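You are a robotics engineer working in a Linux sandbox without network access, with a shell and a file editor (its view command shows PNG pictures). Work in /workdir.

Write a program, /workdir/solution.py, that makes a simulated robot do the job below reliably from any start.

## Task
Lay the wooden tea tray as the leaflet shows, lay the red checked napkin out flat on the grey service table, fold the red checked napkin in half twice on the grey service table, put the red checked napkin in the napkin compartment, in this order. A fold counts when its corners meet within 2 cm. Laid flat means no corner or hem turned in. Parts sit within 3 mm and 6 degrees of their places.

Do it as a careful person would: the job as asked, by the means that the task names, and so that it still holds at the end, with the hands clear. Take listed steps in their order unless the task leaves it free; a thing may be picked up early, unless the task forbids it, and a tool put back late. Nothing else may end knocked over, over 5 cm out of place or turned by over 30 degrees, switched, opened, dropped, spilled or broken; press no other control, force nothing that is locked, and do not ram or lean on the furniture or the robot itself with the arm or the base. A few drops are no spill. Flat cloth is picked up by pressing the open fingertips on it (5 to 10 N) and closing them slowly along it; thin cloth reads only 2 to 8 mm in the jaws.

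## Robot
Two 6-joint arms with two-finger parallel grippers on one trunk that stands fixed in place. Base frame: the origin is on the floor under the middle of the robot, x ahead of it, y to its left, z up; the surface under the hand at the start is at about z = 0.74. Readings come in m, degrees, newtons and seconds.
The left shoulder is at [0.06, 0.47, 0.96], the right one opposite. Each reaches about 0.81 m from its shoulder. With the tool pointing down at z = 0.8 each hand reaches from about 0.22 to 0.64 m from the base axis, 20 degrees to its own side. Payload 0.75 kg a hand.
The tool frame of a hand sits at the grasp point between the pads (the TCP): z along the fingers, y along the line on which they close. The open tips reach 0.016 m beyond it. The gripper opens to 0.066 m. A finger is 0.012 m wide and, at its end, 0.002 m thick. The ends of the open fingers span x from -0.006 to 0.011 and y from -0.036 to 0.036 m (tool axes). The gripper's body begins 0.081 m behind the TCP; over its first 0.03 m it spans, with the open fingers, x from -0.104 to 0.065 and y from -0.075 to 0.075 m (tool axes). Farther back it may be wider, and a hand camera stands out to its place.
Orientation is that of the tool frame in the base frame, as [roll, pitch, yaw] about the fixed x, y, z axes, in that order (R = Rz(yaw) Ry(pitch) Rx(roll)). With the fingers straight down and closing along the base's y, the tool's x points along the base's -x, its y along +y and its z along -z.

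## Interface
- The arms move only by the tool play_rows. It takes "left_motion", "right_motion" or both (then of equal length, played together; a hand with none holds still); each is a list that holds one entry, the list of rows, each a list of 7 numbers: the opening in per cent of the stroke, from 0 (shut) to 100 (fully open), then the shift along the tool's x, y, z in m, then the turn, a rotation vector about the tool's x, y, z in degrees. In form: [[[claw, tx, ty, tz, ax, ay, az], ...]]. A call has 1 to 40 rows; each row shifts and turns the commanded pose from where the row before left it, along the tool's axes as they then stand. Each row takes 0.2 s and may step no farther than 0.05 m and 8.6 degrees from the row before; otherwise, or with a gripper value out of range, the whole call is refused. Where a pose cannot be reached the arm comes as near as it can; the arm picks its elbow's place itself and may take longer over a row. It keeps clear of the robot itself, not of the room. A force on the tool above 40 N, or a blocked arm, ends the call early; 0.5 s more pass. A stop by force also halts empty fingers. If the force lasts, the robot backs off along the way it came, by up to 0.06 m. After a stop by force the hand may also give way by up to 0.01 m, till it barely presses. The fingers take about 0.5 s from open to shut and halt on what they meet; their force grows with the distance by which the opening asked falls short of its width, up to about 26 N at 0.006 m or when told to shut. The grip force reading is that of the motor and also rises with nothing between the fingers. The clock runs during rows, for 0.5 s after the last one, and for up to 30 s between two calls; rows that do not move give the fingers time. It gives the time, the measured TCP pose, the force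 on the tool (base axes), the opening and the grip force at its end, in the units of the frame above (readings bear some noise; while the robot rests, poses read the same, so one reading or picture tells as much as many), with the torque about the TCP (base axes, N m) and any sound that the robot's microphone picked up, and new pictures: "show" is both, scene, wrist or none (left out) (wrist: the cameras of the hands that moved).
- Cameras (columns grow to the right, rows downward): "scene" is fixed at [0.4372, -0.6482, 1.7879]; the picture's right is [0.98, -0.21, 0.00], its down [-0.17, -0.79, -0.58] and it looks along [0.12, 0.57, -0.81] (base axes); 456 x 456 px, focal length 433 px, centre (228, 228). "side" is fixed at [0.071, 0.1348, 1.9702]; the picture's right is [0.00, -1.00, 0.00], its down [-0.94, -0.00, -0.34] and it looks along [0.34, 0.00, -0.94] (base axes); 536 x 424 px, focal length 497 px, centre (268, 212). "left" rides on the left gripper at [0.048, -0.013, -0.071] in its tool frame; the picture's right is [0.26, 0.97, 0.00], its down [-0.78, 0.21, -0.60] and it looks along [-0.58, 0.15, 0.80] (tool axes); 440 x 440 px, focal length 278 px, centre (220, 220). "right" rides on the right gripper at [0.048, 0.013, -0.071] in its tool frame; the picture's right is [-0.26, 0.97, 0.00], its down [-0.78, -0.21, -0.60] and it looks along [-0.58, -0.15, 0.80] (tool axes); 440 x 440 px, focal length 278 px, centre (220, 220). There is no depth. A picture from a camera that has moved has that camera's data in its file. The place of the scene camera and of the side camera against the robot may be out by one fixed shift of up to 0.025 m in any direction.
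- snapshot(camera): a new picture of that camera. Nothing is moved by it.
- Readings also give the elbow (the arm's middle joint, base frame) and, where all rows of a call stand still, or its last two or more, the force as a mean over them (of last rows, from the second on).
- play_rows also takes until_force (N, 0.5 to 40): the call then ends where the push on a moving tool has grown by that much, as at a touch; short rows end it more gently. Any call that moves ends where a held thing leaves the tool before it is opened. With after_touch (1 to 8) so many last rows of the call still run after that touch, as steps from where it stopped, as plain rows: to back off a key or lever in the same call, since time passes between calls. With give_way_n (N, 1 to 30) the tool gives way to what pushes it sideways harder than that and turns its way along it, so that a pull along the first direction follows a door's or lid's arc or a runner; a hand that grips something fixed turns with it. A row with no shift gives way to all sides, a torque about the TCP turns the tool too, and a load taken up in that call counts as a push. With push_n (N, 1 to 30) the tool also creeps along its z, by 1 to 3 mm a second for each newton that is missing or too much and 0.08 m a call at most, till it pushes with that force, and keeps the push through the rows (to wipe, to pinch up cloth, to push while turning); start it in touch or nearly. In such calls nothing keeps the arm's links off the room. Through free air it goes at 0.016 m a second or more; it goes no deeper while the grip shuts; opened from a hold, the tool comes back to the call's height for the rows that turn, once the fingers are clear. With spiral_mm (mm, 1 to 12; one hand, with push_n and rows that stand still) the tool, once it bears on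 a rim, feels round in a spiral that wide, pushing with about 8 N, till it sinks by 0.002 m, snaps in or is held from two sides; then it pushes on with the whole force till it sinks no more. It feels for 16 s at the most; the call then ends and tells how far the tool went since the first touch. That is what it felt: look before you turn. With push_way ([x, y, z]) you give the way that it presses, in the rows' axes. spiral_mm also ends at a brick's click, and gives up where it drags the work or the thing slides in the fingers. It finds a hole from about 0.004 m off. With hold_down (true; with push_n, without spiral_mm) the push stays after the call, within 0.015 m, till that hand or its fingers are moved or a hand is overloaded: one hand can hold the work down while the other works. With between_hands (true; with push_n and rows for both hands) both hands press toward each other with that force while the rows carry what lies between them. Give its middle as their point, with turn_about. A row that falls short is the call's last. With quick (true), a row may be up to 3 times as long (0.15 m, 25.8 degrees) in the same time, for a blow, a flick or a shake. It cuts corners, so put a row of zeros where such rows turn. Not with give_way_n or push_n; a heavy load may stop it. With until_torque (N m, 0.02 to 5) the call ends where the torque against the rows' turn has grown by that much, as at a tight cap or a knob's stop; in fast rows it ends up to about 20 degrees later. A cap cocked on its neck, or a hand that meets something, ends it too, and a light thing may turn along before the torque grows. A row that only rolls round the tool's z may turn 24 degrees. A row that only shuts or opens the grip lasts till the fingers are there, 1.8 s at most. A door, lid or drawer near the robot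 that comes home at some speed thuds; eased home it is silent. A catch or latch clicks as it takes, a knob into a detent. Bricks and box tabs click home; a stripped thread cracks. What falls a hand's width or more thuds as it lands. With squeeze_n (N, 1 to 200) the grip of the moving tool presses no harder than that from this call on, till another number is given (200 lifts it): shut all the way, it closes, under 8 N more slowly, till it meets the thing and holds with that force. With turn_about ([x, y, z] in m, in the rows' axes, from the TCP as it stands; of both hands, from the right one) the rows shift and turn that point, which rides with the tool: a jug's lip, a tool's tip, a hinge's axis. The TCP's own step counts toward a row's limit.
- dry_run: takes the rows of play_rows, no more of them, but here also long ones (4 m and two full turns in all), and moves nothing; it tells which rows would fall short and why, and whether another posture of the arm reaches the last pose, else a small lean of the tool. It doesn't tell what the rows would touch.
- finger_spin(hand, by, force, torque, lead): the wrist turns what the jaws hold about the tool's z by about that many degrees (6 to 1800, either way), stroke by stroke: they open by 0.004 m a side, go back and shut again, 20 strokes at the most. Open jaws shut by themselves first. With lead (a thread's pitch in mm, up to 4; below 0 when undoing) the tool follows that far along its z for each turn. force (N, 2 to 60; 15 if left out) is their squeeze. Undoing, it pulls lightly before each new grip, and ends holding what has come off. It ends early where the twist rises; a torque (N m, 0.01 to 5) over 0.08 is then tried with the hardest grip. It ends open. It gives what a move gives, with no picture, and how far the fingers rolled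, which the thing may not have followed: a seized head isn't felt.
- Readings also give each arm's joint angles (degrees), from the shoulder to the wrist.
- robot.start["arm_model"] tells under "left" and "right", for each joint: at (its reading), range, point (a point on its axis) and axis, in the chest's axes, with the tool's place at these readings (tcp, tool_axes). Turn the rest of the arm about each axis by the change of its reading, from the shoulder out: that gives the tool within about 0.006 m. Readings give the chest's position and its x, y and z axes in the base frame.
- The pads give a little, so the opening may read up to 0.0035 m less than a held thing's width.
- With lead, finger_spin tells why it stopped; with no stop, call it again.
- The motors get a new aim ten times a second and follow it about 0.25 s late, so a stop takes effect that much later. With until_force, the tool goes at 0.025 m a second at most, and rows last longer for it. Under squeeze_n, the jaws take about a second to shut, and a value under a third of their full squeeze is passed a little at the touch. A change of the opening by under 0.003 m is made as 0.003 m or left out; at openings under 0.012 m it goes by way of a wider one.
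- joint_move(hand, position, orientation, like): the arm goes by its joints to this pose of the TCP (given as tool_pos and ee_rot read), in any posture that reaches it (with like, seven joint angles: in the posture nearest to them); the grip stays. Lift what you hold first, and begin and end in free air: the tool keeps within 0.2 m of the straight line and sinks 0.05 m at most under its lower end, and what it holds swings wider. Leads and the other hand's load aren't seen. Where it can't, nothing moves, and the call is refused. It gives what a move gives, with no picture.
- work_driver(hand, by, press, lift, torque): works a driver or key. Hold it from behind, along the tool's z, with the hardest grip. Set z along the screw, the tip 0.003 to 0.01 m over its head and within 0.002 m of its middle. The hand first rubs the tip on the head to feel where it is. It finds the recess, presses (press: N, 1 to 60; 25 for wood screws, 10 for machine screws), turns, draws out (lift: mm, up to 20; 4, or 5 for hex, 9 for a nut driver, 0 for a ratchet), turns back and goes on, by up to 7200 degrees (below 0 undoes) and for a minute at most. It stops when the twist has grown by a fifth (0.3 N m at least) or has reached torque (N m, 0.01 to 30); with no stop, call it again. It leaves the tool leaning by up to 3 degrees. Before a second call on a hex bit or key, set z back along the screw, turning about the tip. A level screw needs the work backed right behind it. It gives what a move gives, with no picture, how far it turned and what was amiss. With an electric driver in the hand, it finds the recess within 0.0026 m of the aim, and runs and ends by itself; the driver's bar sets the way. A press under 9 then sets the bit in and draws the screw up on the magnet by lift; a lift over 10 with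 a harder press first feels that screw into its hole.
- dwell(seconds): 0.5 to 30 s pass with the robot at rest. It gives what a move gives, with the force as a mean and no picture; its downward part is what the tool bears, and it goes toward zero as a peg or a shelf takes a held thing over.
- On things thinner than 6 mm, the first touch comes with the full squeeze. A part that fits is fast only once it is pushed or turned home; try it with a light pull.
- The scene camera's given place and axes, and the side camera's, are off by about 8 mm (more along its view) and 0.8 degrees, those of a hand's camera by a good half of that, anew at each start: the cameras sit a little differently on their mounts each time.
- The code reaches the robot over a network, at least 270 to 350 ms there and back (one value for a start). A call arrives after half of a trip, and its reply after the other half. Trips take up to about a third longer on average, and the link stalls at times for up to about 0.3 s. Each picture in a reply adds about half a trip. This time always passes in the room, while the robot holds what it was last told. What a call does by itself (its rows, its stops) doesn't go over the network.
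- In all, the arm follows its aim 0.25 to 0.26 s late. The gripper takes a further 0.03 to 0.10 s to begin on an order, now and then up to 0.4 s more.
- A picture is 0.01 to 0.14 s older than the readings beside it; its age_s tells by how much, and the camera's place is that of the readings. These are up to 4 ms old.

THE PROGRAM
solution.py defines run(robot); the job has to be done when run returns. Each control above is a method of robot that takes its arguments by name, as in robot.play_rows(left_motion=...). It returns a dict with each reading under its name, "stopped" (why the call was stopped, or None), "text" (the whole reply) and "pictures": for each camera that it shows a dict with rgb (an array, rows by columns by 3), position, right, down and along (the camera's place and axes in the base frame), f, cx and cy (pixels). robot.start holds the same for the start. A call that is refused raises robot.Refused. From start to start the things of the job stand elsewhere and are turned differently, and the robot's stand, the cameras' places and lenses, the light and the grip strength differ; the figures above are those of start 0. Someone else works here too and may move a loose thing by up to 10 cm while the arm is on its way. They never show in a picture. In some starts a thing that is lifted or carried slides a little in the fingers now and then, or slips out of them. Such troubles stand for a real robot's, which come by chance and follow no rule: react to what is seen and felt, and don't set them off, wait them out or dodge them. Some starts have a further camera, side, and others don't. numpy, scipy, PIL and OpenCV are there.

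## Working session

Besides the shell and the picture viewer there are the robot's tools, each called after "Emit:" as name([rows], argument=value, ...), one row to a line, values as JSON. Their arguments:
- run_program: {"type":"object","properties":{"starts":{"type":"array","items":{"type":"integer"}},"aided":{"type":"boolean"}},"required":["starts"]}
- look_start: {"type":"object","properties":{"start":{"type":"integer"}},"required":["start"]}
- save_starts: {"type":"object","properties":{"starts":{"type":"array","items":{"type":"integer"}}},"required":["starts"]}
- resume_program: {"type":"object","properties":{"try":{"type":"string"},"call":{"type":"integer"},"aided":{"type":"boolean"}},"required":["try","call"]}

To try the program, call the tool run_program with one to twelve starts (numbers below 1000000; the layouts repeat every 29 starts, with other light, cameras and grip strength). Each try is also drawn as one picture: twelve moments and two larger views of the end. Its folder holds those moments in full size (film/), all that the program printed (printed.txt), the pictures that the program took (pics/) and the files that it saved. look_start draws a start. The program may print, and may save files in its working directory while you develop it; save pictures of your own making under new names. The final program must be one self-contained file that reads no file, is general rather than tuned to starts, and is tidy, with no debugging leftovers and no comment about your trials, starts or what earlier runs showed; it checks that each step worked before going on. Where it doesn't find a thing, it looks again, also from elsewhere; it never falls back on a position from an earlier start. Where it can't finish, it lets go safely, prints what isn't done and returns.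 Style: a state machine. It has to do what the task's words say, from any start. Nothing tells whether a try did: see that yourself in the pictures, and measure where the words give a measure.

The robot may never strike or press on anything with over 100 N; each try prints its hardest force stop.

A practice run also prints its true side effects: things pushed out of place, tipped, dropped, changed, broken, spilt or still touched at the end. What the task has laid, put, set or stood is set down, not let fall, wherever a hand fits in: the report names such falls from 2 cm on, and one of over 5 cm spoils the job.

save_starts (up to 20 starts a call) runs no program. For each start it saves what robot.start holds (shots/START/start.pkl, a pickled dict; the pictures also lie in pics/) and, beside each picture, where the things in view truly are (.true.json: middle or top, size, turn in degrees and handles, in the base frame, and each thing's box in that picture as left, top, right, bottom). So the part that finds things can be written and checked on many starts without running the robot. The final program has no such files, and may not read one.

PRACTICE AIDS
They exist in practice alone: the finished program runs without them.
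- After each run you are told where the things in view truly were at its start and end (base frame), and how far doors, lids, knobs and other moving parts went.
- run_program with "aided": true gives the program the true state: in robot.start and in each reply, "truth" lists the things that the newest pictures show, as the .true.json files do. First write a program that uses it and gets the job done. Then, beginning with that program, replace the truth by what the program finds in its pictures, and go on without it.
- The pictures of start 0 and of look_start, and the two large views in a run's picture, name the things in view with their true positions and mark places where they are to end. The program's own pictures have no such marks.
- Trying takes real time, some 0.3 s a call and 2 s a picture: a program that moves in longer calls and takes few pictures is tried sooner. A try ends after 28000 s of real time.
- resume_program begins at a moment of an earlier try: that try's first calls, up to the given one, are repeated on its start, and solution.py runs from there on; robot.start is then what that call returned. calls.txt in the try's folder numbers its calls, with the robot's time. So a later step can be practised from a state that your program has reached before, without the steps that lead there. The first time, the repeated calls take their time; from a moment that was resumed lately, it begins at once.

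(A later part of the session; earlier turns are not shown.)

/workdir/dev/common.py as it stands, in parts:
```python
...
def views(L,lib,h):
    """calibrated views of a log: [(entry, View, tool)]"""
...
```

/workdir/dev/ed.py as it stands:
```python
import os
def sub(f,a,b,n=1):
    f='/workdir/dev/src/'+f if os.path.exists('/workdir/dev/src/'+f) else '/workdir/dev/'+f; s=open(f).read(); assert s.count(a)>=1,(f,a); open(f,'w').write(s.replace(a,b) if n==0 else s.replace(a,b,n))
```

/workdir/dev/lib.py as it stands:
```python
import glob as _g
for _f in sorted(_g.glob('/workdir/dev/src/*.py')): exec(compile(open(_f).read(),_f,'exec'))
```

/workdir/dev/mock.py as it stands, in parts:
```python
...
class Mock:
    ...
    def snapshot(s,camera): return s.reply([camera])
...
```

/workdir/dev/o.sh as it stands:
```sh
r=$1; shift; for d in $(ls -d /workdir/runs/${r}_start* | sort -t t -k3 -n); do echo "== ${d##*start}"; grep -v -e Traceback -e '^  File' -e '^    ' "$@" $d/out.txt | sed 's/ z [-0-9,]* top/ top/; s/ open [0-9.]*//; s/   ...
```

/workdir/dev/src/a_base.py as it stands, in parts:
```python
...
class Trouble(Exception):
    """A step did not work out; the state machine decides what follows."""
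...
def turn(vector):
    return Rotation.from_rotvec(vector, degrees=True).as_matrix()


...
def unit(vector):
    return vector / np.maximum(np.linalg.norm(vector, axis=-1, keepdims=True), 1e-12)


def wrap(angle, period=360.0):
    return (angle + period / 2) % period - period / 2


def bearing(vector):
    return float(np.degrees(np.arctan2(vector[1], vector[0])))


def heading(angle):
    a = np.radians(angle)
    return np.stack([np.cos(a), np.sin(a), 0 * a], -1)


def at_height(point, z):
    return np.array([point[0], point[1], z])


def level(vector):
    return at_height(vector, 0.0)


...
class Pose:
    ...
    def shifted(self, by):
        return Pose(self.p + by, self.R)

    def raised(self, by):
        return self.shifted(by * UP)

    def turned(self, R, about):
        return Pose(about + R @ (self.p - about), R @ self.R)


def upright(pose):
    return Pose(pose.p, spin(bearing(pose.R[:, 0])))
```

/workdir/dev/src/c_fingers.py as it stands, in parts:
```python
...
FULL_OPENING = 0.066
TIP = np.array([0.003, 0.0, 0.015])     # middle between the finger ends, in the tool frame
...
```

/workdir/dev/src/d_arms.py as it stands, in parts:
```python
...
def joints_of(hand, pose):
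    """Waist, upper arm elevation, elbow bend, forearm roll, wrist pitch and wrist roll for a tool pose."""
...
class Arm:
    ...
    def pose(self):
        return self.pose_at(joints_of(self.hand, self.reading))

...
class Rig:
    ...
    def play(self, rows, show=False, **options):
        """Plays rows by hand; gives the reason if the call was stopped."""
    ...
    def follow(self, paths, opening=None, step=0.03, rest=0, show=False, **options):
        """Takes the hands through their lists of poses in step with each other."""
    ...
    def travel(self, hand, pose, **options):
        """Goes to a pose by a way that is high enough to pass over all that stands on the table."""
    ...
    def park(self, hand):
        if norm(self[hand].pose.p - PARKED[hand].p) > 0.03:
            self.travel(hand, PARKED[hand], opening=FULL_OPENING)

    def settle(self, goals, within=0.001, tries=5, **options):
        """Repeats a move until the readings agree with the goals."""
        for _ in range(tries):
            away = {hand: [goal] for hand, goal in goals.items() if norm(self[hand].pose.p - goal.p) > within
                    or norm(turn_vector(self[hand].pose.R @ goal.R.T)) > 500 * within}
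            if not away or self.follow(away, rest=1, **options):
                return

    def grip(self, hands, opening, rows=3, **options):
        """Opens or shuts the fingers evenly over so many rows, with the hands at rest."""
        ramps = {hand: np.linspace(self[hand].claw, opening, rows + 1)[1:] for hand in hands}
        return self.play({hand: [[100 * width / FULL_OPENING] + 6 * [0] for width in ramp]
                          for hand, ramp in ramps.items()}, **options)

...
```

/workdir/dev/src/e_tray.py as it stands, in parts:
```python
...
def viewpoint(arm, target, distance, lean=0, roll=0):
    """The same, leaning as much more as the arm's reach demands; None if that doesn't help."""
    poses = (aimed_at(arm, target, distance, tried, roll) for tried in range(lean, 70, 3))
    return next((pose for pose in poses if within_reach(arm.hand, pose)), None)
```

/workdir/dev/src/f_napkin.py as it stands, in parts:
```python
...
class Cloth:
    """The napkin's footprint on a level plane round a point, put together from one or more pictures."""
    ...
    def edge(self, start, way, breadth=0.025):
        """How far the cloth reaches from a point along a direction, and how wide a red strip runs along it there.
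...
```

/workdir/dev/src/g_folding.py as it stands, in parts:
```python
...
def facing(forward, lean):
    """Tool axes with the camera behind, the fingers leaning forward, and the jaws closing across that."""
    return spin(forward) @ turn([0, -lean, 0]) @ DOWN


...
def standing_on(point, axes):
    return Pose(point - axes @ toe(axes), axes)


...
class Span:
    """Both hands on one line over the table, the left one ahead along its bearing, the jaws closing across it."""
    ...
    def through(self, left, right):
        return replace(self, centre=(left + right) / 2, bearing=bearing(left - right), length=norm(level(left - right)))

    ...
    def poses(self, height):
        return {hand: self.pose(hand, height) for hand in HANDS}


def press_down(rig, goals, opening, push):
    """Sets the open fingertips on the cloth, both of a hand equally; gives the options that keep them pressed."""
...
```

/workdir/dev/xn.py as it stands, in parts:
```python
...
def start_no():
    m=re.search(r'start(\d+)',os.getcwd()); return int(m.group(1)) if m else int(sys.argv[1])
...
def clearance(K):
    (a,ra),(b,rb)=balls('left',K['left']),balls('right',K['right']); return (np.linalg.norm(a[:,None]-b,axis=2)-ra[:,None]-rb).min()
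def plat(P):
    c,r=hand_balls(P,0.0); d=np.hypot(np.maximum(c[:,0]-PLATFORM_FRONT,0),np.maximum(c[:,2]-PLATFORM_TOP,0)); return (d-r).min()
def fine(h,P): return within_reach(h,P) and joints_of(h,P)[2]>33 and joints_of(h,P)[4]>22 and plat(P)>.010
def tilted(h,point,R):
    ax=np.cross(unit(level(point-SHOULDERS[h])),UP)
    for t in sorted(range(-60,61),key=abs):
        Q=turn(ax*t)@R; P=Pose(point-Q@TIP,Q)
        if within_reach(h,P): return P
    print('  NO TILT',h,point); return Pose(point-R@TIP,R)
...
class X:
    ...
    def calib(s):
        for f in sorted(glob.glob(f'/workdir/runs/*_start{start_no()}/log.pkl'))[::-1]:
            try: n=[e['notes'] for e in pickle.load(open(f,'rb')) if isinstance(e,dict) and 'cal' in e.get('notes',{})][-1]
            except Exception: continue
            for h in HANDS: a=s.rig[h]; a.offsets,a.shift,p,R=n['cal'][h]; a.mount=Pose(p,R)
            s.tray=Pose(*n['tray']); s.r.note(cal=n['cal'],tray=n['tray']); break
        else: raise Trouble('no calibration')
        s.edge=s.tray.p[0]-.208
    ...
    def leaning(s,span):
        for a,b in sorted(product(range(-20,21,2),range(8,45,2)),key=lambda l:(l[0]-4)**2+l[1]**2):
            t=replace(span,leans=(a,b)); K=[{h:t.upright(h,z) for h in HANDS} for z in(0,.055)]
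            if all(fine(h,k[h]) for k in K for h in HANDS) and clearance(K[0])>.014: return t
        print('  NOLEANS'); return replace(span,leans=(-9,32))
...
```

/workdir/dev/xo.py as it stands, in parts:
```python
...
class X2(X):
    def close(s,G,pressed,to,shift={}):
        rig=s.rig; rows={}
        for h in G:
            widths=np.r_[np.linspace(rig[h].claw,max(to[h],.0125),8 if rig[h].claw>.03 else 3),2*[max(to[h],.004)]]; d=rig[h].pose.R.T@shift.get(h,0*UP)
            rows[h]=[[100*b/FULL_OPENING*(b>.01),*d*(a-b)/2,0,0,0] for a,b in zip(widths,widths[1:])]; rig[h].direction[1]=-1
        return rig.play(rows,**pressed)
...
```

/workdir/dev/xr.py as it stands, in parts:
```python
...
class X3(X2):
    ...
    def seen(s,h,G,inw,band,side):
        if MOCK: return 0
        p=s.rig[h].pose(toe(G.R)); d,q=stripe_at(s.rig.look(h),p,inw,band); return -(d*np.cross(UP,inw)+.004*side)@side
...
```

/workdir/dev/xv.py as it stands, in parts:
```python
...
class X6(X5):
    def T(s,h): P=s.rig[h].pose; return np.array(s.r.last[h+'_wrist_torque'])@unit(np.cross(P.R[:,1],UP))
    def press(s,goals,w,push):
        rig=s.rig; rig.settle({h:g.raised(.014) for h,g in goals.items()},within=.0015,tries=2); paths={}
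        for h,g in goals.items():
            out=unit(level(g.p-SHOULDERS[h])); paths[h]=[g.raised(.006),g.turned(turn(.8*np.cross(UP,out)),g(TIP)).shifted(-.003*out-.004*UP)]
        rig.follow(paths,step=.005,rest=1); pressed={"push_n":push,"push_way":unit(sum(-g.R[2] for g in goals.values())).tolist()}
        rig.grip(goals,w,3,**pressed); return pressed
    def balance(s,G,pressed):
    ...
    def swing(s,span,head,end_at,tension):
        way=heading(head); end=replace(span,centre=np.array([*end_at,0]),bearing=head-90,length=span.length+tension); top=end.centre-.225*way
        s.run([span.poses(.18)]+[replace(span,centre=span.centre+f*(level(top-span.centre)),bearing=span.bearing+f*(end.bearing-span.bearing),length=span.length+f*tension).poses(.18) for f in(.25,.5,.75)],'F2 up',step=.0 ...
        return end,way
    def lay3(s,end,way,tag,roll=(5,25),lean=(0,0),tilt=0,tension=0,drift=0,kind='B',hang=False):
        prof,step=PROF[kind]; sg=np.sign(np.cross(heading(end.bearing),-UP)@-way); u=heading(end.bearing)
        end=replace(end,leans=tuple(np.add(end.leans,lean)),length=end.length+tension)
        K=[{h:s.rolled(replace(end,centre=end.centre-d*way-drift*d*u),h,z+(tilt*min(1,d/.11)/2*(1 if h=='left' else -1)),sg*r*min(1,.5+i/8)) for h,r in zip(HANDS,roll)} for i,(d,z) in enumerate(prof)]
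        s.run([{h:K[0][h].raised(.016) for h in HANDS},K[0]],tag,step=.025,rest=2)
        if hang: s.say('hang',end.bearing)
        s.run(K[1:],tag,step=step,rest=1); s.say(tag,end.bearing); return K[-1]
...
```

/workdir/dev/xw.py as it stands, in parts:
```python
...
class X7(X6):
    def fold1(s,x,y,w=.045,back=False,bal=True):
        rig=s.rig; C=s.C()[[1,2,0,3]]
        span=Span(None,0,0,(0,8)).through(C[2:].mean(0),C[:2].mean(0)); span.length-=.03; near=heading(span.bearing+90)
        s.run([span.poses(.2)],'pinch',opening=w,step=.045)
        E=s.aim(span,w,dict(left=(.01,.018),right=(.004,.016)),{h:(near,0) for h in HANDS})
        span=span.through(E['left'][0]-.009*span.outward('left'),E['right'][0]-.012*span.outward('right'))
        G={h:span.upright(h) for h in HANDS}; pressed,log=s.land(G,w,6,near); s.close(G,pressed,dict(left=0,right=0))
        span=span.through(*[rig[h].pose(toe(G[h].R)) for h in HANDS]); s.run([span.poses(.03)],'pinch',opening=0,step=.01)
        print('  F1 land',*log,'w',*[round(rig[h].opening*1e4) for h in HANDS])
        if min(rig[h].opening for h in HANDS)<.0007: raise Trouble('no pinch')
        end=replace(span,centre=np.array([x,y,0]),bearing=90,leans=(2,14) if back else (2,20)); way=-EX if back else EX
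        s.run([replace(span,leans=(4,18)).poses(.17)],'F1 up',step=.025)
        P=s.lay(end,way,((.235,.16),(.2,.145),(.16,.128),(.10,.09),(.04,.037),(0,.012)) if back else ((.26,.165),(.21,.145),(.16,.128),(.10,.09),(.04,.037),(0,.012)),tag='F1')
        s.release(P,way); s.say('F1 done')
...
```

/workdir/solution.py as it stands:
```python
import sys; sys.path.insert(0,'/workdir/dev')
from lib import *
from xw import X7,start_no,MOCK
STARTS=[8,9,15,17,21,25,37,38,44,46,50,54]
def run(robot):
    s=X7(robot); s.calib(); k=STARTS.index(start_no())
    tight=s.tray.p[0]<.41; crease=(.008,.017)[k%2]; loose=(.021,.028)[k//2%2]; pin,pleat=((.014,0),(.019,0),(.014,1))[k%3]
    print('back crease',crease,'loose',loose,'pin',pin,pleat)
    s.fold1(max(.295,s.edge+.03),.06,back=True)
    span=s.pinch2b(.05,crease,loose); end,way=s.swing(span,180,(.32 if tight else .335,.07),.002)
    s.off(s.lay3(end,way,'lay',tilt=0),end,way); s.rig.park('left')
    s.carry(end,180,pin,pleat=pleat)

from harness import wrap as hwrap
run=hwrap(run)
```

```bash
cd /workdir/dev; cat p.sh mk.py t_f2.py; cat common.py | head -80; sh p.sh 031 -e ' bal ' | head -70
```

```text
sh /workdir/dev/o.sh "$@" -e '  F1 geo' | sed 's/ top [0-9]*//; s/0-3 //; s/ 1-2 / | /; s/ 2-3 / | /; s/ w *$//' | awk '/^F1 done/{sub(/ w .*/,"")} {print}'
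"""mk.py exp.py : solution.py = a dev stub that runs an experiment file"""
import sys
open('/workdir/solution.py','w').write("import sys; sys.path.insert(0,'/workdir/dev')\nfrom lib import *\n"+open(sys.argv[1]).read()+"\nfrom harness import wrap as hwrap\nrun=hwrap(run)\n")
"""t_f2.py RUN tag starts: orthophoto (right camera) with true corners"""
import sys,lib
from common import *
ims=[];lab=[]
for s in sys.argv[3:]:
    L=readlog(f'{sys.argv[1]}_start{s}'); truths(L); rig=rig_of(L,vars(lib))
    es=[e for e in L if e['tag']==sys.argv[2] and 'right' in e['pictures']]
    if not es: continue
    e=es[-1]; rig['right'].read(e); v=rig['right'].view(e['pictures']['right']); C=np.array(e['T']['red checked napkin']['own_corners']); c=np.array(e['T']['red checked napkin']['centre'])
    P=lib.Plan(c[:2]-.12,c[:2]+.12,.0006,c[2] if c[2]>.745 else .744); im=np.dstack([P.laid(v,v.rgb[...,k].astype(np.float32)) for k in range(3)]); im=np.ascontiguousarray(np.clip(im*(120/im.mean())**.8,0,255).astype(np.uint8))
    for k in range(4): dots(im,P.cells(C[k])[::-1],[(0,0,255),(255,255,0),(0,255,255),(0,255,0)][k],2)
    ims.append(im[::-1,::-1]); lab.append(s)
sheet(ims,3,'/workdir/view/a.png',lab)
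import pickle, json, glob, os, numpy as np, cv2
from PIL import Image, ImageDraw
def load(s):
    return pickle.load(open(f'/workdir/shots/{s}/start.pkl','rb'))
def truth(s):
    d={}
    for f in glob.glob(f'/workdir/shots/{s}/pics/*.true.json'):
        for t in json.load(open(f))['things']: d[t['name']]=t
    return d
def sheet(ims, cols, path, labels=None, scale=1):
    ims=[np.asarray(i) for i in ims]
    ims=[np.dstack([i]*3) if i.ndim==2 else i for i in ims]
    if scale!=1: ims=[cv2.resize(i,None,fx=scale,fy=scale,interpolation=cv2.INTER_CUBIC if scale>1 else cv2.INTER_AREA) for i in ims]
    h=max(i.shape[0] for i in ims); w=max(i.shape[1] for i in ims)
    rows=(len(ims)+cols-1)//cols
    S=np.zeros((rows*h,cols*w,3),np.uint8)
    for k,i in enumerate(ims):
        r,c=divmod(k,cols); S[r*h:r*h+i.shape[0],c*w:c*w+i.shape[1]]=i
        if labels: cv2.putText(S,str(labels[k]),(c*w+4,r*h+16),0,0.55,(255,255,0),1,cv2.LINE_AA)
    Image.fromarray(S).save(path)
def proj(p,X):
    d=np.asarray(X,float)-p['position']; z=d@p['along']
    return np.stack([p['cx']+p['f']*(d@p['right'])/z,p['cy']+p['f']*(d@p['down'])/z],-1)
def back(p,uv,z):
    uv=np.asarray(uv,float)
    d=np.asarray(p['along'])+((uv[...,0:1]-p['cx'])*p['right']+(uv[...,1:2]-p['cy'])*p['down'])/p['f']
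    return p['position']+d*((z-p['position'][2])/d[...,2:3])
def circ(c,r,z,n=64):
    a=np.linspace(0,2*np.pi,n,endpoint=False); return np.stack([c[0]+r*np.cos(a),c[1]+r*np.sin(a),np.full(n,z)],1)
def crop(im,c,h,k,gain=1.0):
    M=np.array([[k,0,(h-c[0])*k],[0,k,(h-c[1])*k]],float)
    o=cv2.warpAffine(im,M,(int(2*h*k),int(2*h*k)),flags=cv2.INTER_CUBIC)
    return np.clip(o*gain,0,255).astype(np.uint8),(lambda uv:(np.asarray(uv)-c+h)*k)
def dots(im,uv,col=(255,255,0),r=1):
    for u in np.asarray(uv).reshape(-1,2):
        if np.all(np.abs(u)<1e4): cv2.circle(im,(int(round(u[0]*16)),int(round(u[1]*16))),r*16,col,-1,cv2.LINE_AA,4)
def ortho(p,x0,x1,y0,y1,z,res=0.001):
    """rows: x falling, columns: y falling (as the robot sees it)"""
    X,Y=np.meshgrid(np.arange(x1,x0,-res),np.arange(y1,y0,-res),indexing='ij')
    uv=proj(p,np.stack([X,Y,np.full_like(X,z)],-1)).astype(np.float32)
    return cv2.remap(p['rgb'],uv[...,0]-0.5,uv[...,1]-0.5,cv2.INTER_CUBIC)
def readlog(path):
    path=sorted(glob.glob(path if path.startswith('/') else '/workdir/runs/'+path))[-1]
    L=pickle.load(open(path+'/log.pkl','rb'))
    for e in L:
        for p in e['pictures'].values(): p['rgb']=cv2.imdecode(p.pop('png'),1)
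    return L
np.set_printoptions(precision=4,suppress=True,linewidth=200)
from scipy.spatial.transform import Rotation as _Rot
def views(L,lib,h):
    """calibrated views of a log: [(entry, View, tool)]"""
    Pose,View=lib['Pose'],lib['View']
    tool=lambda e:Pose(np.array(e[h+'_tool_pos']),_Rot.from_euler('xyz',e[h+'_ee_rot'],degrees=True).as_matrix())
    es=[e for e in L if h in e['pictures']]
    best=None
    for e in [e for e in es if e[h+'_grip_width']>.0655][:4]:
        m=tool(e).inverse()@View(e['pictures'][h]).camera; m.R=_Rot.from_matrix(m.R).as_matrix()
        r=lib['locate_camera'](e['pictures'][h],m,0.066)
        if best is None or r[1]>best[1]: best=r
    out=[]
    for e in es:
        v=View(e['pictures'][h],tool(e)@best[0]); lib['hide_fingers'](v,tool(e),e[h+'_grip_width']); out.append((e,v,tool(e)))
    return out
def truths(L):
    T={}
    for e in L:
        for t in e.get('truth',[]): T[t['name']]=t
        e['T']=dict(T)
    for e in L: e['T']={**T,**e['T']}
def draw(v,pts,k=1,gain=1.3,c=None,h=220,mask=False):
    im=v.rgb.copy()
    if mask: im[...,2]=np.where(v.clear<.5,np.maximum(im[...,2],90),im[...,2])
    im,T=crop(im,np.array([220,220]) if c is None else c,h,k,gain)
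    for P,col in zip(pts,[(255,255,0),(0,255,255),(255,0,255),(0,255,0)]*5): dots(im,T(v.project(P)),col)
    return im
def scatter(x,y,c=None,w=260,h=220,title=''):
    im=np.full((h,w,3),255,np.uint8); x=np.asarray(x,float); y=np.asarray(y,float); c=np.zeros(len(x),int) if c is None else np.asarray(c,int)
    x0,x1,y0,y1=x.min(),x.max(),y.min(),y.max(); U=lambda a:10+(a-x0)/(x1-x0+1e-12)*(w-20); V=lambda b:h-16-(b-y0)/(y1-y0+1e-12)*(h-36)
    cv2.line(im,(0,int(V(0))),(w,int(V(0))),(200,200,200)); cv2.line(im,(int(np.clip(U(0),-9,w+9)),0),(int(np.clip(U(0),-9,w+9)),h),(200,200,200))
    for a,b,k in zip(x,y,c): cv2.circle(im,(int(U(a)),int(V(b))),1,[(220,0,0),(0,0,220),(0,160,0),(200,0,200),(0,0,0)][k%5],-1)
== 8
far 0.007 anchor 0 flat 0
 F1 land 0,0 0,1 w 23 20
F1 done -4,6 | -2,7
 F2 strip 16 land -1,4 seen 4,2 along -1,2 shut -1,3 w 61 36 len 143
lay -8,-10 | -4,4 | 3,-9 max 13 Z 1,3,2,1 w 55 36
F2 done -8,-11 | -4,4 | 3,-9 max 14 Z 1,3,2,1
sq in -7,-12 | -5,3 | 4,-4 max 14 Z 1,4,2,1
 swept 10,41,0 lean 22 moved 36,41,42,37
sq out -7,-12 | -4,3 | 4,-4 max 14 Z 1,4,2,1
sq done -7,-12 | -4,3 | 4,-4 max 14 Z 1,4,2,1
 moved 33,38,39,34
C lift -7,-12 | -6,1 | 2,-2 max 14 Z 1,4,2,1 w 18
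C low -7,-7 | -11,1 | 2,5 max 15 Z 7,10,9,7 w 18
C done -8,-7 | -11,1 | 1,5 max 15 Z 7,10,9,7
 in box 3,13 t 269
== 9
far 0.014 anchor 1 flat 0
 F1 land 0,-1 0,-1 w 12 24
F1 done -5,6 | -2,7
 F2 strip 15 land 2,0 seen 1,-1 along -1,-1 shut 1,0 w 32 40 len 137
lay -18,-20 | -2,13 | 2,1 max 38 Z 1,2,1,1 w 20 36
F2 done -18,-20 | -2,13 | 2,0 max 38 Z 1,3,1,1
 anchor clr 22
sq in -18,-12 | -4,11 | 3,1 max 29 Z 1,3,1,1
 swept 14,39,1 lean 28 moved 23,14,16,15
sq out -23,-14 | -4,12 | 3,0 max 34 Z 1,3,1,1
sq done -23,-14 | -4,13 | 3,0 max 35 Z 1,3,1,1
 moved 16,10,10,10
C lift -21,-15 | -5,12 | 1,-1 max 31 Z 1,3,1,1 w 16
C low -19,-8 | -18,3 | 3,10 max 28 Z 7,10,8,7 w 16
C done -19,-8 | -17,3 | 3,10 max 28 Z 7,10,8,7
 in box -3,11 t 268
== 15
far 0.018 anchor 0 flat 1
 F1 land 0,-3 2,3 -1,-1 -1,-3 w 13 19
F1 done -6,5 | -3,5
 F2 strip 15 land 1,4 seen -2,-1 along 0,1 shut -1,4 w 45 22 len 134
lay -4,-7 | -3,8 | 7,-6 max 12 Z 1,4,2,1 w 19 22
F2 done -4,-8 | -4,8 | 8,-7 max 12 Z 1,4,2,1
sq in -4,-3 | -3,3 | 8,0 max 12 Z 0,3,1,1 w 0
 swept 7,44,0 lean 26 moved 38,35,40,33
sq out -4,-6 | -2,6 | 6,-4 max 11 Z 1,3,2,1 w 0
sq done -4,-6 | -2,6 | 6,-4 max 11 Z 1,3,2,1
 moved 34,33,35,32
 spine hidden
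C lift -4,-7 | -9,4 | 7,-4 max 11 Z 1,4,2,1 w 16
C low -3,-10 | -43,-4 | 0,5 max 46 Z 7,10,26,15 w 13
C done -3,-10 | -41,-5 | 0,5 max 44 Z 7,10,26,15
 in box 9,22 t 269
== 17
far 0.007 anchor 1 flat 1
 F1 land 1,0 3,-1 w 14 22
F1 done -5,5 | -1,5
 F2 strip 15 land 0,1 seen 4,-1 along -2,0 shut -2,0 w 67 39 len 145
lay -6,-7 | 2,-9 | -1,6 max 14 Z 1,3,2,1 w 22 34
F2 done -5,-9 | 2,-8 | 0,5 max 15 Z 1,3,2,1
 anchor clr 21
sq in -8,-1 | -1,-3 | 3,2 max 11 Z 1,4,2,1 w 0
 swept 6,43,0 lean 28 moved 34,28,23,26
sq out -8,3 | 0,-9 | 2,5 max 12 Z 1,1,2,1 w 0
sq done -9,2 | 1,-8 | 1,4 max 13 Z 1,1,2,1
 moved 19,7,7,8
C lift -9,1 | -8,-11 | 2,5 max 14 Z 1,2,2,1 w 17
C low -7,-1 | -14,-11 | 3,7 max 18 Z 7,9,8,7 w 17
C done -7,-1 | -14,-12 | 4,7 max 18 Z 7,9,8,7
 in box -2,5 t 268
== 21
far 0.014 anchor 0 flat 0
 F1 land -1,2 -4,3 w 22 24
```

```bash
cd /workdir/dev; grep -n "TIP\b" src/c_fingers.py | head -3; cat > xx.py <<'EOF'
"""napkin experiments: far pinch aimed in closed loop, stack turned under the fingers, straight carry"""
from xw import *
class X8(X7):
    def pinch2(s,w,far,heel,want=-.002,push=6,tol=.0012):
        rig=s.rig; C=s.C() if not MOCK else np.array([[.295,.22,.74],[.295,-.10,.74],[.295,-.10,.74],[.295,.22,.74]])
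        A,B=C[[0,3]].mean(0),C[[1,2]].mean(0); n=unit(level(A-B)); e=np.cross(n,UP); mid=(A+B)/2
        span=s.leaning(Span(None,0,0,(0,20),(True,False)).through(mid+.15*e,mid+.0*e))
        s.run([{'left':span.pose('left',.16).shifted(np.array([.02,.08,0])),'right':span.pose('right',.16).shifted(np.array([0,-.06,0]))}],'pinch2',opening=w,step=.04)
        E=s.aim(span,w,dict(left=(.012,.026),right=(.011,.02)),dict(left=(n,0),right=(n,1))); strip=E['right'][1]
        span=s.leaning(span.through(E['left'][0]-far*e-.0015*n,E['right'][0]+(strip+heel)*e-.001*n))
        G={h:span.upright(h) for h in HANDS}; A=dict(G); log=[]; see=lambda:s.seen('left',G['left'],-e,(.022,.034),n) if not MOCK else want
        for k in range(4):
            pressed=s.press(A,w,push); err={'left':see()-want,'right':(rig['right'].pose(toe(G['right'].R))-span.end('right'))@n}; log.append(mm(err.values()))
            if abs(err['left'])<tol and abs(err['right'])<.003 or k==3: break
            A={h:A[h].shifted(-.7*np.clip(err[h],-.005,.005)*n) for h in G}; rig.follow({h:[rig[h].pose.raised(.014)] for h in G},step=.01)
        s.balance(G,pressed); along=[(rig[h].pose(toe(G[h].R))-span.end(h))@e for h in HANDS]; p0={h:rig[h].pose(toe(G[h].R)) for h in HANDS}
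        off=[see(),s.seen('right',G['right'],e,(.011-heel,.02-heel),n)]
        s.close(G,pressed,dict(left=0,right=0)); ws=[round(rig[h].opening*1e4) for h in HANDS]; s.r.tag='shut2'; s.r.snapshot(camera='left')
        span=span.through(*[rig[h].pose(toe(G[h].R)) for h in HANDS]); sh=[(span.end(h)-p0[h])@n for h in HANDS]
        s.run([span.poses(.03)],'pinch2',opening=0,step=.01)
        print('  F2 strip',mm([strip]),'land',*log,'seen',mm(off),'along',mm(along),'shut',mm(sh),'w',*ws,'len',mm([span.length]))
        if min(rig[h].opening for h in HANDS)<.0007: raise Trouble('no pinch')
        return span
    def middle(s): return at_height(s.N()['centre'],TABLE_Z) if not MOCK else np.array([.42,.06,.74])
    def wheel(s,to,by=90,w=.062,push=4):
        rig=s.rig; h='left'; s.r.tag='wheel'; c=s.middle(); to=at_height(to,TABLE_Z)
        path=lambda f:[standing_on(c+t*(to-c)+.003*UP,facing(f+by*t,0)) for t in np.linspace(0,1,7)]
        f=next(f for f in(-90,180,0,90) if all(fine(h,P) for P in path(f)) and np.abs(np.diff([joints_of(h,P)[5] for P in path(f)])).max()<40); K=path(f)
        rig.travel(h,K[0].raised(.04),opening=w,rest=1); pressed=press_down(rig,{h:K[0]},w,push); dz=rig[h].pose.p[2]-K[0].p[2]
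        s.run([{h:P.raised(dz-.004)} for P in K[1:]],'wheel',step=.012,rest=1,**pressed); got=wrap(bearing(rig[h].pose.R[:,0])-bearing(K[0].R[:,0]))
        rig.go(h,K[-1].raised(.02),K[-1].raised(.15),step=.02); s.say('wheel',180); print('  wheel f',f,'got %.0f'%got,'at',mm((s.middle()-to)[:2]))
    def haul(s,mode,pin,z=.042,push=7):
        rig=s.rig; h='right'; s.r.tag='take'; box=s.tray(COMPARTMENT); c=s.middle(); n=Y; rig.park('left')
        rig.travel(h,viewpoint(rig[h],c,.24,0,0),opening=FULL_OPENING,rest=1,show=True)
        try: cl=Cloth([rig.views[h]],c,.16,TABLE_Z+.006); r=[cl.edge(c+a*EX,-n,.012)[0] for a in(-.045,0,.045)]
        except Trouble: r=[.085]*3; print('  spine hidden')
        t=270+np.degrees((r[0]-r[2])/-.09); edge=c-n*r[1]; n=-heading(t); pleat=mode=='pleat'; off=180 if pleat else 90; f=wrap(t+off); ax=np.cross(UP,n)
        if mode=='shovel':
            w=.03; tip=lambda P,w:P(TIP+[0,-np.sign(P.R[:,1]@n)*w/2,0]); R=turn(-40*ax)@facing(f,0); G=Pose(0*UP,R); G=G.shifted(edge-.012*n-tip(G,w))
            q=c+.045*n+.004*UP; A=max((A for A in(standing_on(q,facing(g,a)) for g in(90,-90) for a in range(-20,21,4)) if fine('left',A)),key=lambda A:min(.04,clearance({'left':A,'right':G.shifted((pin+.012)*n)}))+A.R[2,2]*-.01)
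            print('  shovel fine',fine(h,G),'clr',round(clearance({'left':A,'right':G.shifted((pin+.012)*n)})*1000))
            rig.travel(h,G.raised(.06).shifted(-.03*n),opening=w); rig.travel('left',A.raised(.04),opening=.05,rest=1); pr=s.press({'left':A},.05,5); rig.grip(['left'],.05,1,hold_down=True,**pr)
            rig.settle({h:G.raised(.012)},within=.002,tries=2); rig.go(h,G.raised(-.003),step=.005,rest=1); pr={'push_n':2,'push_way':(-R[2]).tolist()}; rig.grip([h],w,2,**pr)
            d=(edge+(pin+.003)*n-tip(rig[h].pose,w))@n; cl_=100*w/FULL_OPENING; rig.play({h:[[cl_,*(rig[h].pose.R.T@n*d/6),0,0,0]]*6+[[cl_]+6*[0]]},show=True,**pr)
            print('  in',mm([(tip(rig[h].pose,w)-edge)@n,tip(rig[h].pose,w)[2]-TABLE_Z])); s.say('C in',t-90)
            s.close([h],pr,{h:0},{h:unit(tip(G,w)-G(TIP))}); rig.go('left',A.raised(.02),A.raised(.15).shifted(.05*n),step=.02); l=0
        else:
            w=.04 if pleat else pin+.009; inner=at_height(edge+pin*n,TABLE_Z+.003)
            make=(lambda l:standing_on(inner,facing(f,l))) if pleat else lambda l:standing_on(inner-w/2*n,facing(f,l)).turned(turn(-np.degrees(.002/w)*ax),inner)
            l=next(l for l in sorted(range(-44,45,2),key=abs) if all(fine(h,P) for P in(make(l),make(l).raised(.04),make(l).shifted(.02*n))))
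            G=make(l); rig.travel(h,G.raised(.05),opening=w,rest=1); pressed=press_down(rig,{h:G},w,push); s.r.snapshot(camera=h); s.close([h],pressed,{h:0},{} if pleat else {h:n})
        p=at_height(rig[h].pose(TIP),TABLE_Z); one=lambda q,z,t,l=0:{h:tilted(h,at_height(q,TABLE_Z+z),facing(t+off,l))}
        s.run([one(p-.008*n,.018,t,l)],'take',opening=0,step=.008,rest=1); s.say('C lift',t-90,h); print('  t %.0f'%t,'lean',l)
        if rig[h].opening<.0007: raise Trouble('no hold')
        b=box-.006*EX; K=[one(b+.16*Y,z,270),one(b+.07*Y,z,270),one(b,.028,270),one(b-(.09-pin)*Y,.018,270)]
        s.run(K,'carry',step=.025,rest=1); s.say('C low',180)
        P=K[-1][h]; rig.grip([h],.03 if pleat else .022,2); s.run([{h:P.shifted(-(pin*.7+.01*(mode=='shovel'))*Y*(not pleat)).raised(u)} for u in(.022,.12)],'carry',step=.012)
        s.r.tag='C done'; rig.travel(h,viewpoint(rig[h],box,.28,0,0),opening=FULL_OPENING,rest=1,show=True); s.say('C done',180,None); print('  in box',mm((s.N()['centre']-box)[:2]))
EOF
cat > e3.py <<'EOF'
from xx import X8,start_no,MOCK
STARTS=[8,9,15,17,21,25,37,38,44,46,50,54]
def run(robot):
    s=X8(robot); s.calib(); k=STARTS.index(start_no())
    tight=s.tray.p[0]<.41; mode,pin=(('pleat',.014),('scoop',.012),('shovel',.014))[k%3]
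    print(mode,pin)
    s.fold1(max(.44,s.edge+.18),.06)
    span=s.pinch2(.05,.017,-.0015); end,way=s.swing(span,180,(.32 if tight else .335,.07),.002)
    s.off(s.lay3(end,way,'lay',tilt=.02),end,way); s.rig.park('right'); box=s.tray(COMPARTMENT)
    s.wheel(np.array([box[0]-.006,box[1]+(.39 if mode=='shovel' else .29)]))
    s.haul(mode,pin)
EOF
python3 mk.py e3.py; for s in 8 9 15 25; do python3 mock.py $s 2>&1 | tail -5; cat /tmp/mock/out.txt | tail -22 | cut -c1-200; done
```

```text
6:TIP = np.array([0.003, 0.0, 0.015])     # middle between the finger ends, in the tool frame
  in box 115,386 | real 1
calls 60 time 127.80000000000003
pleat 0.014
  bal l 1.30 1.18 T 0.04 0.04 0.04 r -1.30 -1.39 T 0.01 0.01 0.01
  F1 land 2,2 5,8 w 20 20
F1 done   0-3 -322,-18 1-2 -322,-18 z 1,1,4,1 top 5 open 1.0 w 220 220 t35
  bal l -1.30 -1.45 T -0.02 -0.02 -0.02 r 1.30 1.30 T 0.00 -0.00 0.00
  F2 strip 16 land 0,-3 seen -2,0 along -6,-4 shut 0,0 w 20 20 len 137
lay       0-3 -322,-18 1-2 -322,-18 2-3 25,-322 max 461 Z 1,1,4,1 top 5 w 20 20
F2 done   0-3 -322,-18 1-2 -322,-18 2-3 25,-322 max 461 Z 1,1,4,1 top 5 w
wheel     0-3 -18,322 1-2 -18,322 2-3 -322,-25 max 461 Z 1,1,4,1 top 5 w
  wheel f -90 got 90 at 108,76
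C lift    0-3 -255,198 1-2 -255,198 2-3 -192,-259 max 461 Z 1,1,4,1 top 5 w 20
  t 221 lean 22
C low     0-3 -18,322 1-2 -18,322 2-3 -322,-25 max 461 Z 1,1,4,1 top 5 w 20
C done    0-3 -18,322 1-2 -18,322 2-3 -322,-25 max 461 Z 1,1,4,1 top 5 w
  in box 115,386
  File "/workdir/dev/xx.py", line 50, in haul
    l=next(l for l in sorted(range(-44,45,2),key=abs) if all(fine(h,P) for P in(make(l),make(l).raised(.04),make(l).shifted(.02*n))))
StopIteration
StopIteration | real 1
calls 51 time 110.4
scoop 0.012
  bal l 1.30 1.25 T -0.01 -0.01 -0.01 r -1.30 -1.29 T 0.01 0.01 0.01
  F1 land 2,3 0,1 1,4 w 20 20
F1 done   0-3 -314,-75 1-2 -314,-74 z 1,1,1,1 top 2 open 1.0 w 220 220 t43
  bal l -1.30 -1.39 T 0.01 0.01 0.01 r 1.30 1.30 T 0.01 0.01 0.01
  F2 strip 16 land 0,-3 seen -2,0 along -9,-4 shut 0,0 w 20 20 len 134
lay       0-3 -314,-75 1-2 -314,-74 2-3 81,-313 max 461 Z 1,1,1,1 top 2 w 20 20
F2 done   0-3 -314,-75 1-2 -314,-74 2-3 81,-313 max 461 Z 1,1,1,1 top 2 w
wheel     0-3 -75,314 1-2 -74,314 2-3 -313,-81 max 461 Z 1,1,1,1 top 2 w
  wheel f -90 got 90 at 58,24
Traceback (most recent call last):
  File "/workdir/dev/harness.py", line 27, in run
    try: fn(r)
         ~~^^^
  File "/workdir/solution.py", line 13, in run
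    s.haul(mode,pin)
    ~~~~~~^^^^^^^^^^
  File "/workdir/dev/xx.py", line 50, in haul
    l=next(l for l in sorted(range(-44,45,2),key=abs) if all(fine(h,P) for P in(make(l),make(l).raised(.04),make(l).shifted(.02*n))))
StopIteration
  in box 99,326 | real 1
calls 71 time 147.79999999999998
shovel 0.014
  bal l 1.30 1.22 T 0.00 0.00 0.00 r -1.30 -1.21 T -0.02 -0.02 -0.01
  F1 land 2,3 0,1 1,4 w 20 20
F1 done   0-3 -316,-66 1-2 -316,-66 z 1,1,6,1 top 6 open 1.0 w 220 220 t43
  bal l -1.30 -1.40 T 0.01 0.01 0.01 r 1.30 1.30 T -0.02 -0.02 -0.02
  F2 strip 16 land 0,-3 seen -2,0 along -8,-4 shut 0,0 w 20 20 len 135
lay       0-3 -316,-66 1-2 -316,-66 2-3 72,-315 max 461 Z 1,1,6,1 top 6 w 20 20
F2 done   0-3 -316,-66 1-2 -316,-66 2-3 72,-315 max 461 Z 1,1,6,1 top 6 w
wheel     0-3 -66,316 1-2 -66,316 2-3 -315,-72 max 461 Z 1,1,6,1 top 6 w
  wheel f -90 got 90 at 58,-73
  shovel fine False clr 41
  in 19,-2
C in      0-3 -220,236 1-2 -220,236 2-3 -232,-225 max 461 Z 1,1,6,1 top 6 w
C lift    0-3 -220,236 1-2 -220,236 2-3 -232,-225 max 461 Z 1,1,6,1 top 6 w 20
  t 239 lean 0
C low     0-3 -66,316 1-2 -66,316 2-3 -315,-72 max 461 Z 1,1,6,1 top 6 w 20
C done    0-3 -66,316 1-2 -66,316 2-3 -315,-72 max 461 Z 1,1,6,1 top 6 w
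  in box 99,326
  in box 100,347 | real 1
calls 71 time 148.60000000000002
shovel 0.014
  bal l 1.30 1.21 T -0.04 -0.04 -0.04 r -1.30 -1.37 T -0.01 -0.01 -0.01
  F1 land 3,2 1,0 6,0 w 20 20
F1 done   0-3 -316,68 1-2 -316,67 z 1,1,1,1 top 2 open 1.0 w 220 220 t43
  bal l -1.30 -1.37 T 0.02 0.02 0.02 r 1.30 1.30 T -0.00 0.00 0.00
  F2 strip 16 land 0,-3 seen -2,0 along -9,-4 shut 0,0 w 20 20 len 135
lay       0-3 -316,68 1-2 -316,67 2-3 -61,-317 max 462 Z 1,1,1,1 top 2 w 20 20
F2 done   0-3 -316,68 1-2 -316,67 2-3 -61,-317 max 462 Z 1,1,1,1 top 2 w
wheel     0-3 68,316  1-2 67,316  2-3 -317,61 max 462 Z 1,1,1,1 top 2 w
  wheel f -90 got 90 at 58,-71
  shovel fine False clr 7
  in 19,-2
C in      0-3 -190,262 1-2 -190,261 2-3 -257,-195 max 462 Z 1,1,1,1 top 2 w
C lift    0-3 -190,262 1-2 -190,261 2-3 -257,-195 max 462 Z 1,1,1,1 top 2 w 20
  t 222 lean 0
C low     0-3 68,316  1-2 67,316  2-3 -317,61 max 462 Z 1,1,1,1 top 2 w 20
C done    0-3 68,316  1-2 67,316  2-3 -317,61 max 462 Z 1,1,1,1 top 2 w
  in box 100,347
```

```bash
cd /workdir/dev; python3 - <<'EOF'
from ed import sub
sub('xx.py','(r[0]-r[2])/-.09','(r[0]-r[2])/.09*(not MOCK)')
sub('xx.py',"except Trouble: r=[.085]*3; print('  spine hidden')","except Trouble: r=[.085]*3; print('  spine hidden')\n        if MOCK: r=[.085]*3")
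sub('xx.py',"def middle(s): return at_height(s.N()['centre'],TABLE_Z) if not MOCK else np.array([.42,.06,.74])","at=np.array([.42,.06,.74])\n    def middle(s): return at_height(s.N()['centre'],TABLE_Z) if not MOCK else s.at")
sub('xx.py',"s.say('wheel',180);","s.at=to; s.say('wheel',180);")
EOF
cat > /tmp/t.py <<'EOF'
import sys; sys.argv=['x','8']; sys.path.insert(0,'/workdir/dev')
from xx import *
for x in(.313,.363,.413):
  for y in(0,.05):
    R=turn(40*EX)@facing(0,0); G=Pose(np.array([x,y,.74])-R@TIP,R); print(x,y,joints_of('right',G).round(),round(plat(G),3),fine('right',G))
EOF
python3 /tmp/t.py;  for s in 8 9 15 25 54; do python3 mock.py $s 2>&1 | grep -v -e bal -e 0-3 | tail -9|cut -c1-200; done
```

```text
0.313 0 [ 52.  38.  92.  84.  23. -24.] 0.068 True
0.313 0.05 [56. 33. 80. 71. 22. -7.] 0.068 True
0.363 0 [ 47.  34.  83.  71.  27. -14.] 0.118 True
0.363 0.05 [51. 29. 71. 61. 27.  1.] 0.118 True
0.413 0 [43. 29. 72. 61. 33. -6.] 0.168 True
0.413 0.05 [47. 24. 60. 52. 34.  7.] 0.168 True
  in box 115,386 | real 1
calls 61 time 128.0
  in box 71,319 | real 1
calls 65 time 133.2
  in box 99,326 | real 1
calls 71 time 148.99999999999997
  in box 100,347 | real 1
calls 71 time 147.8
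  in box 100,347 | real 1
calls 71 time 148.2
```

```bash
cd /workdir/dev; for s in 15 25 54 38; do python3 mock.py $s >/dev/null 2>&1; grep -e shovel -e ' ! ' -e NO -e Trace /tmp/mock/out.txt; done
```

```text
shovel 0.014
  shovel fine True clr 43
shovel 0.014
  shovel fine True clr 43
shovel 0.014
  shovel fine True clr 43
```

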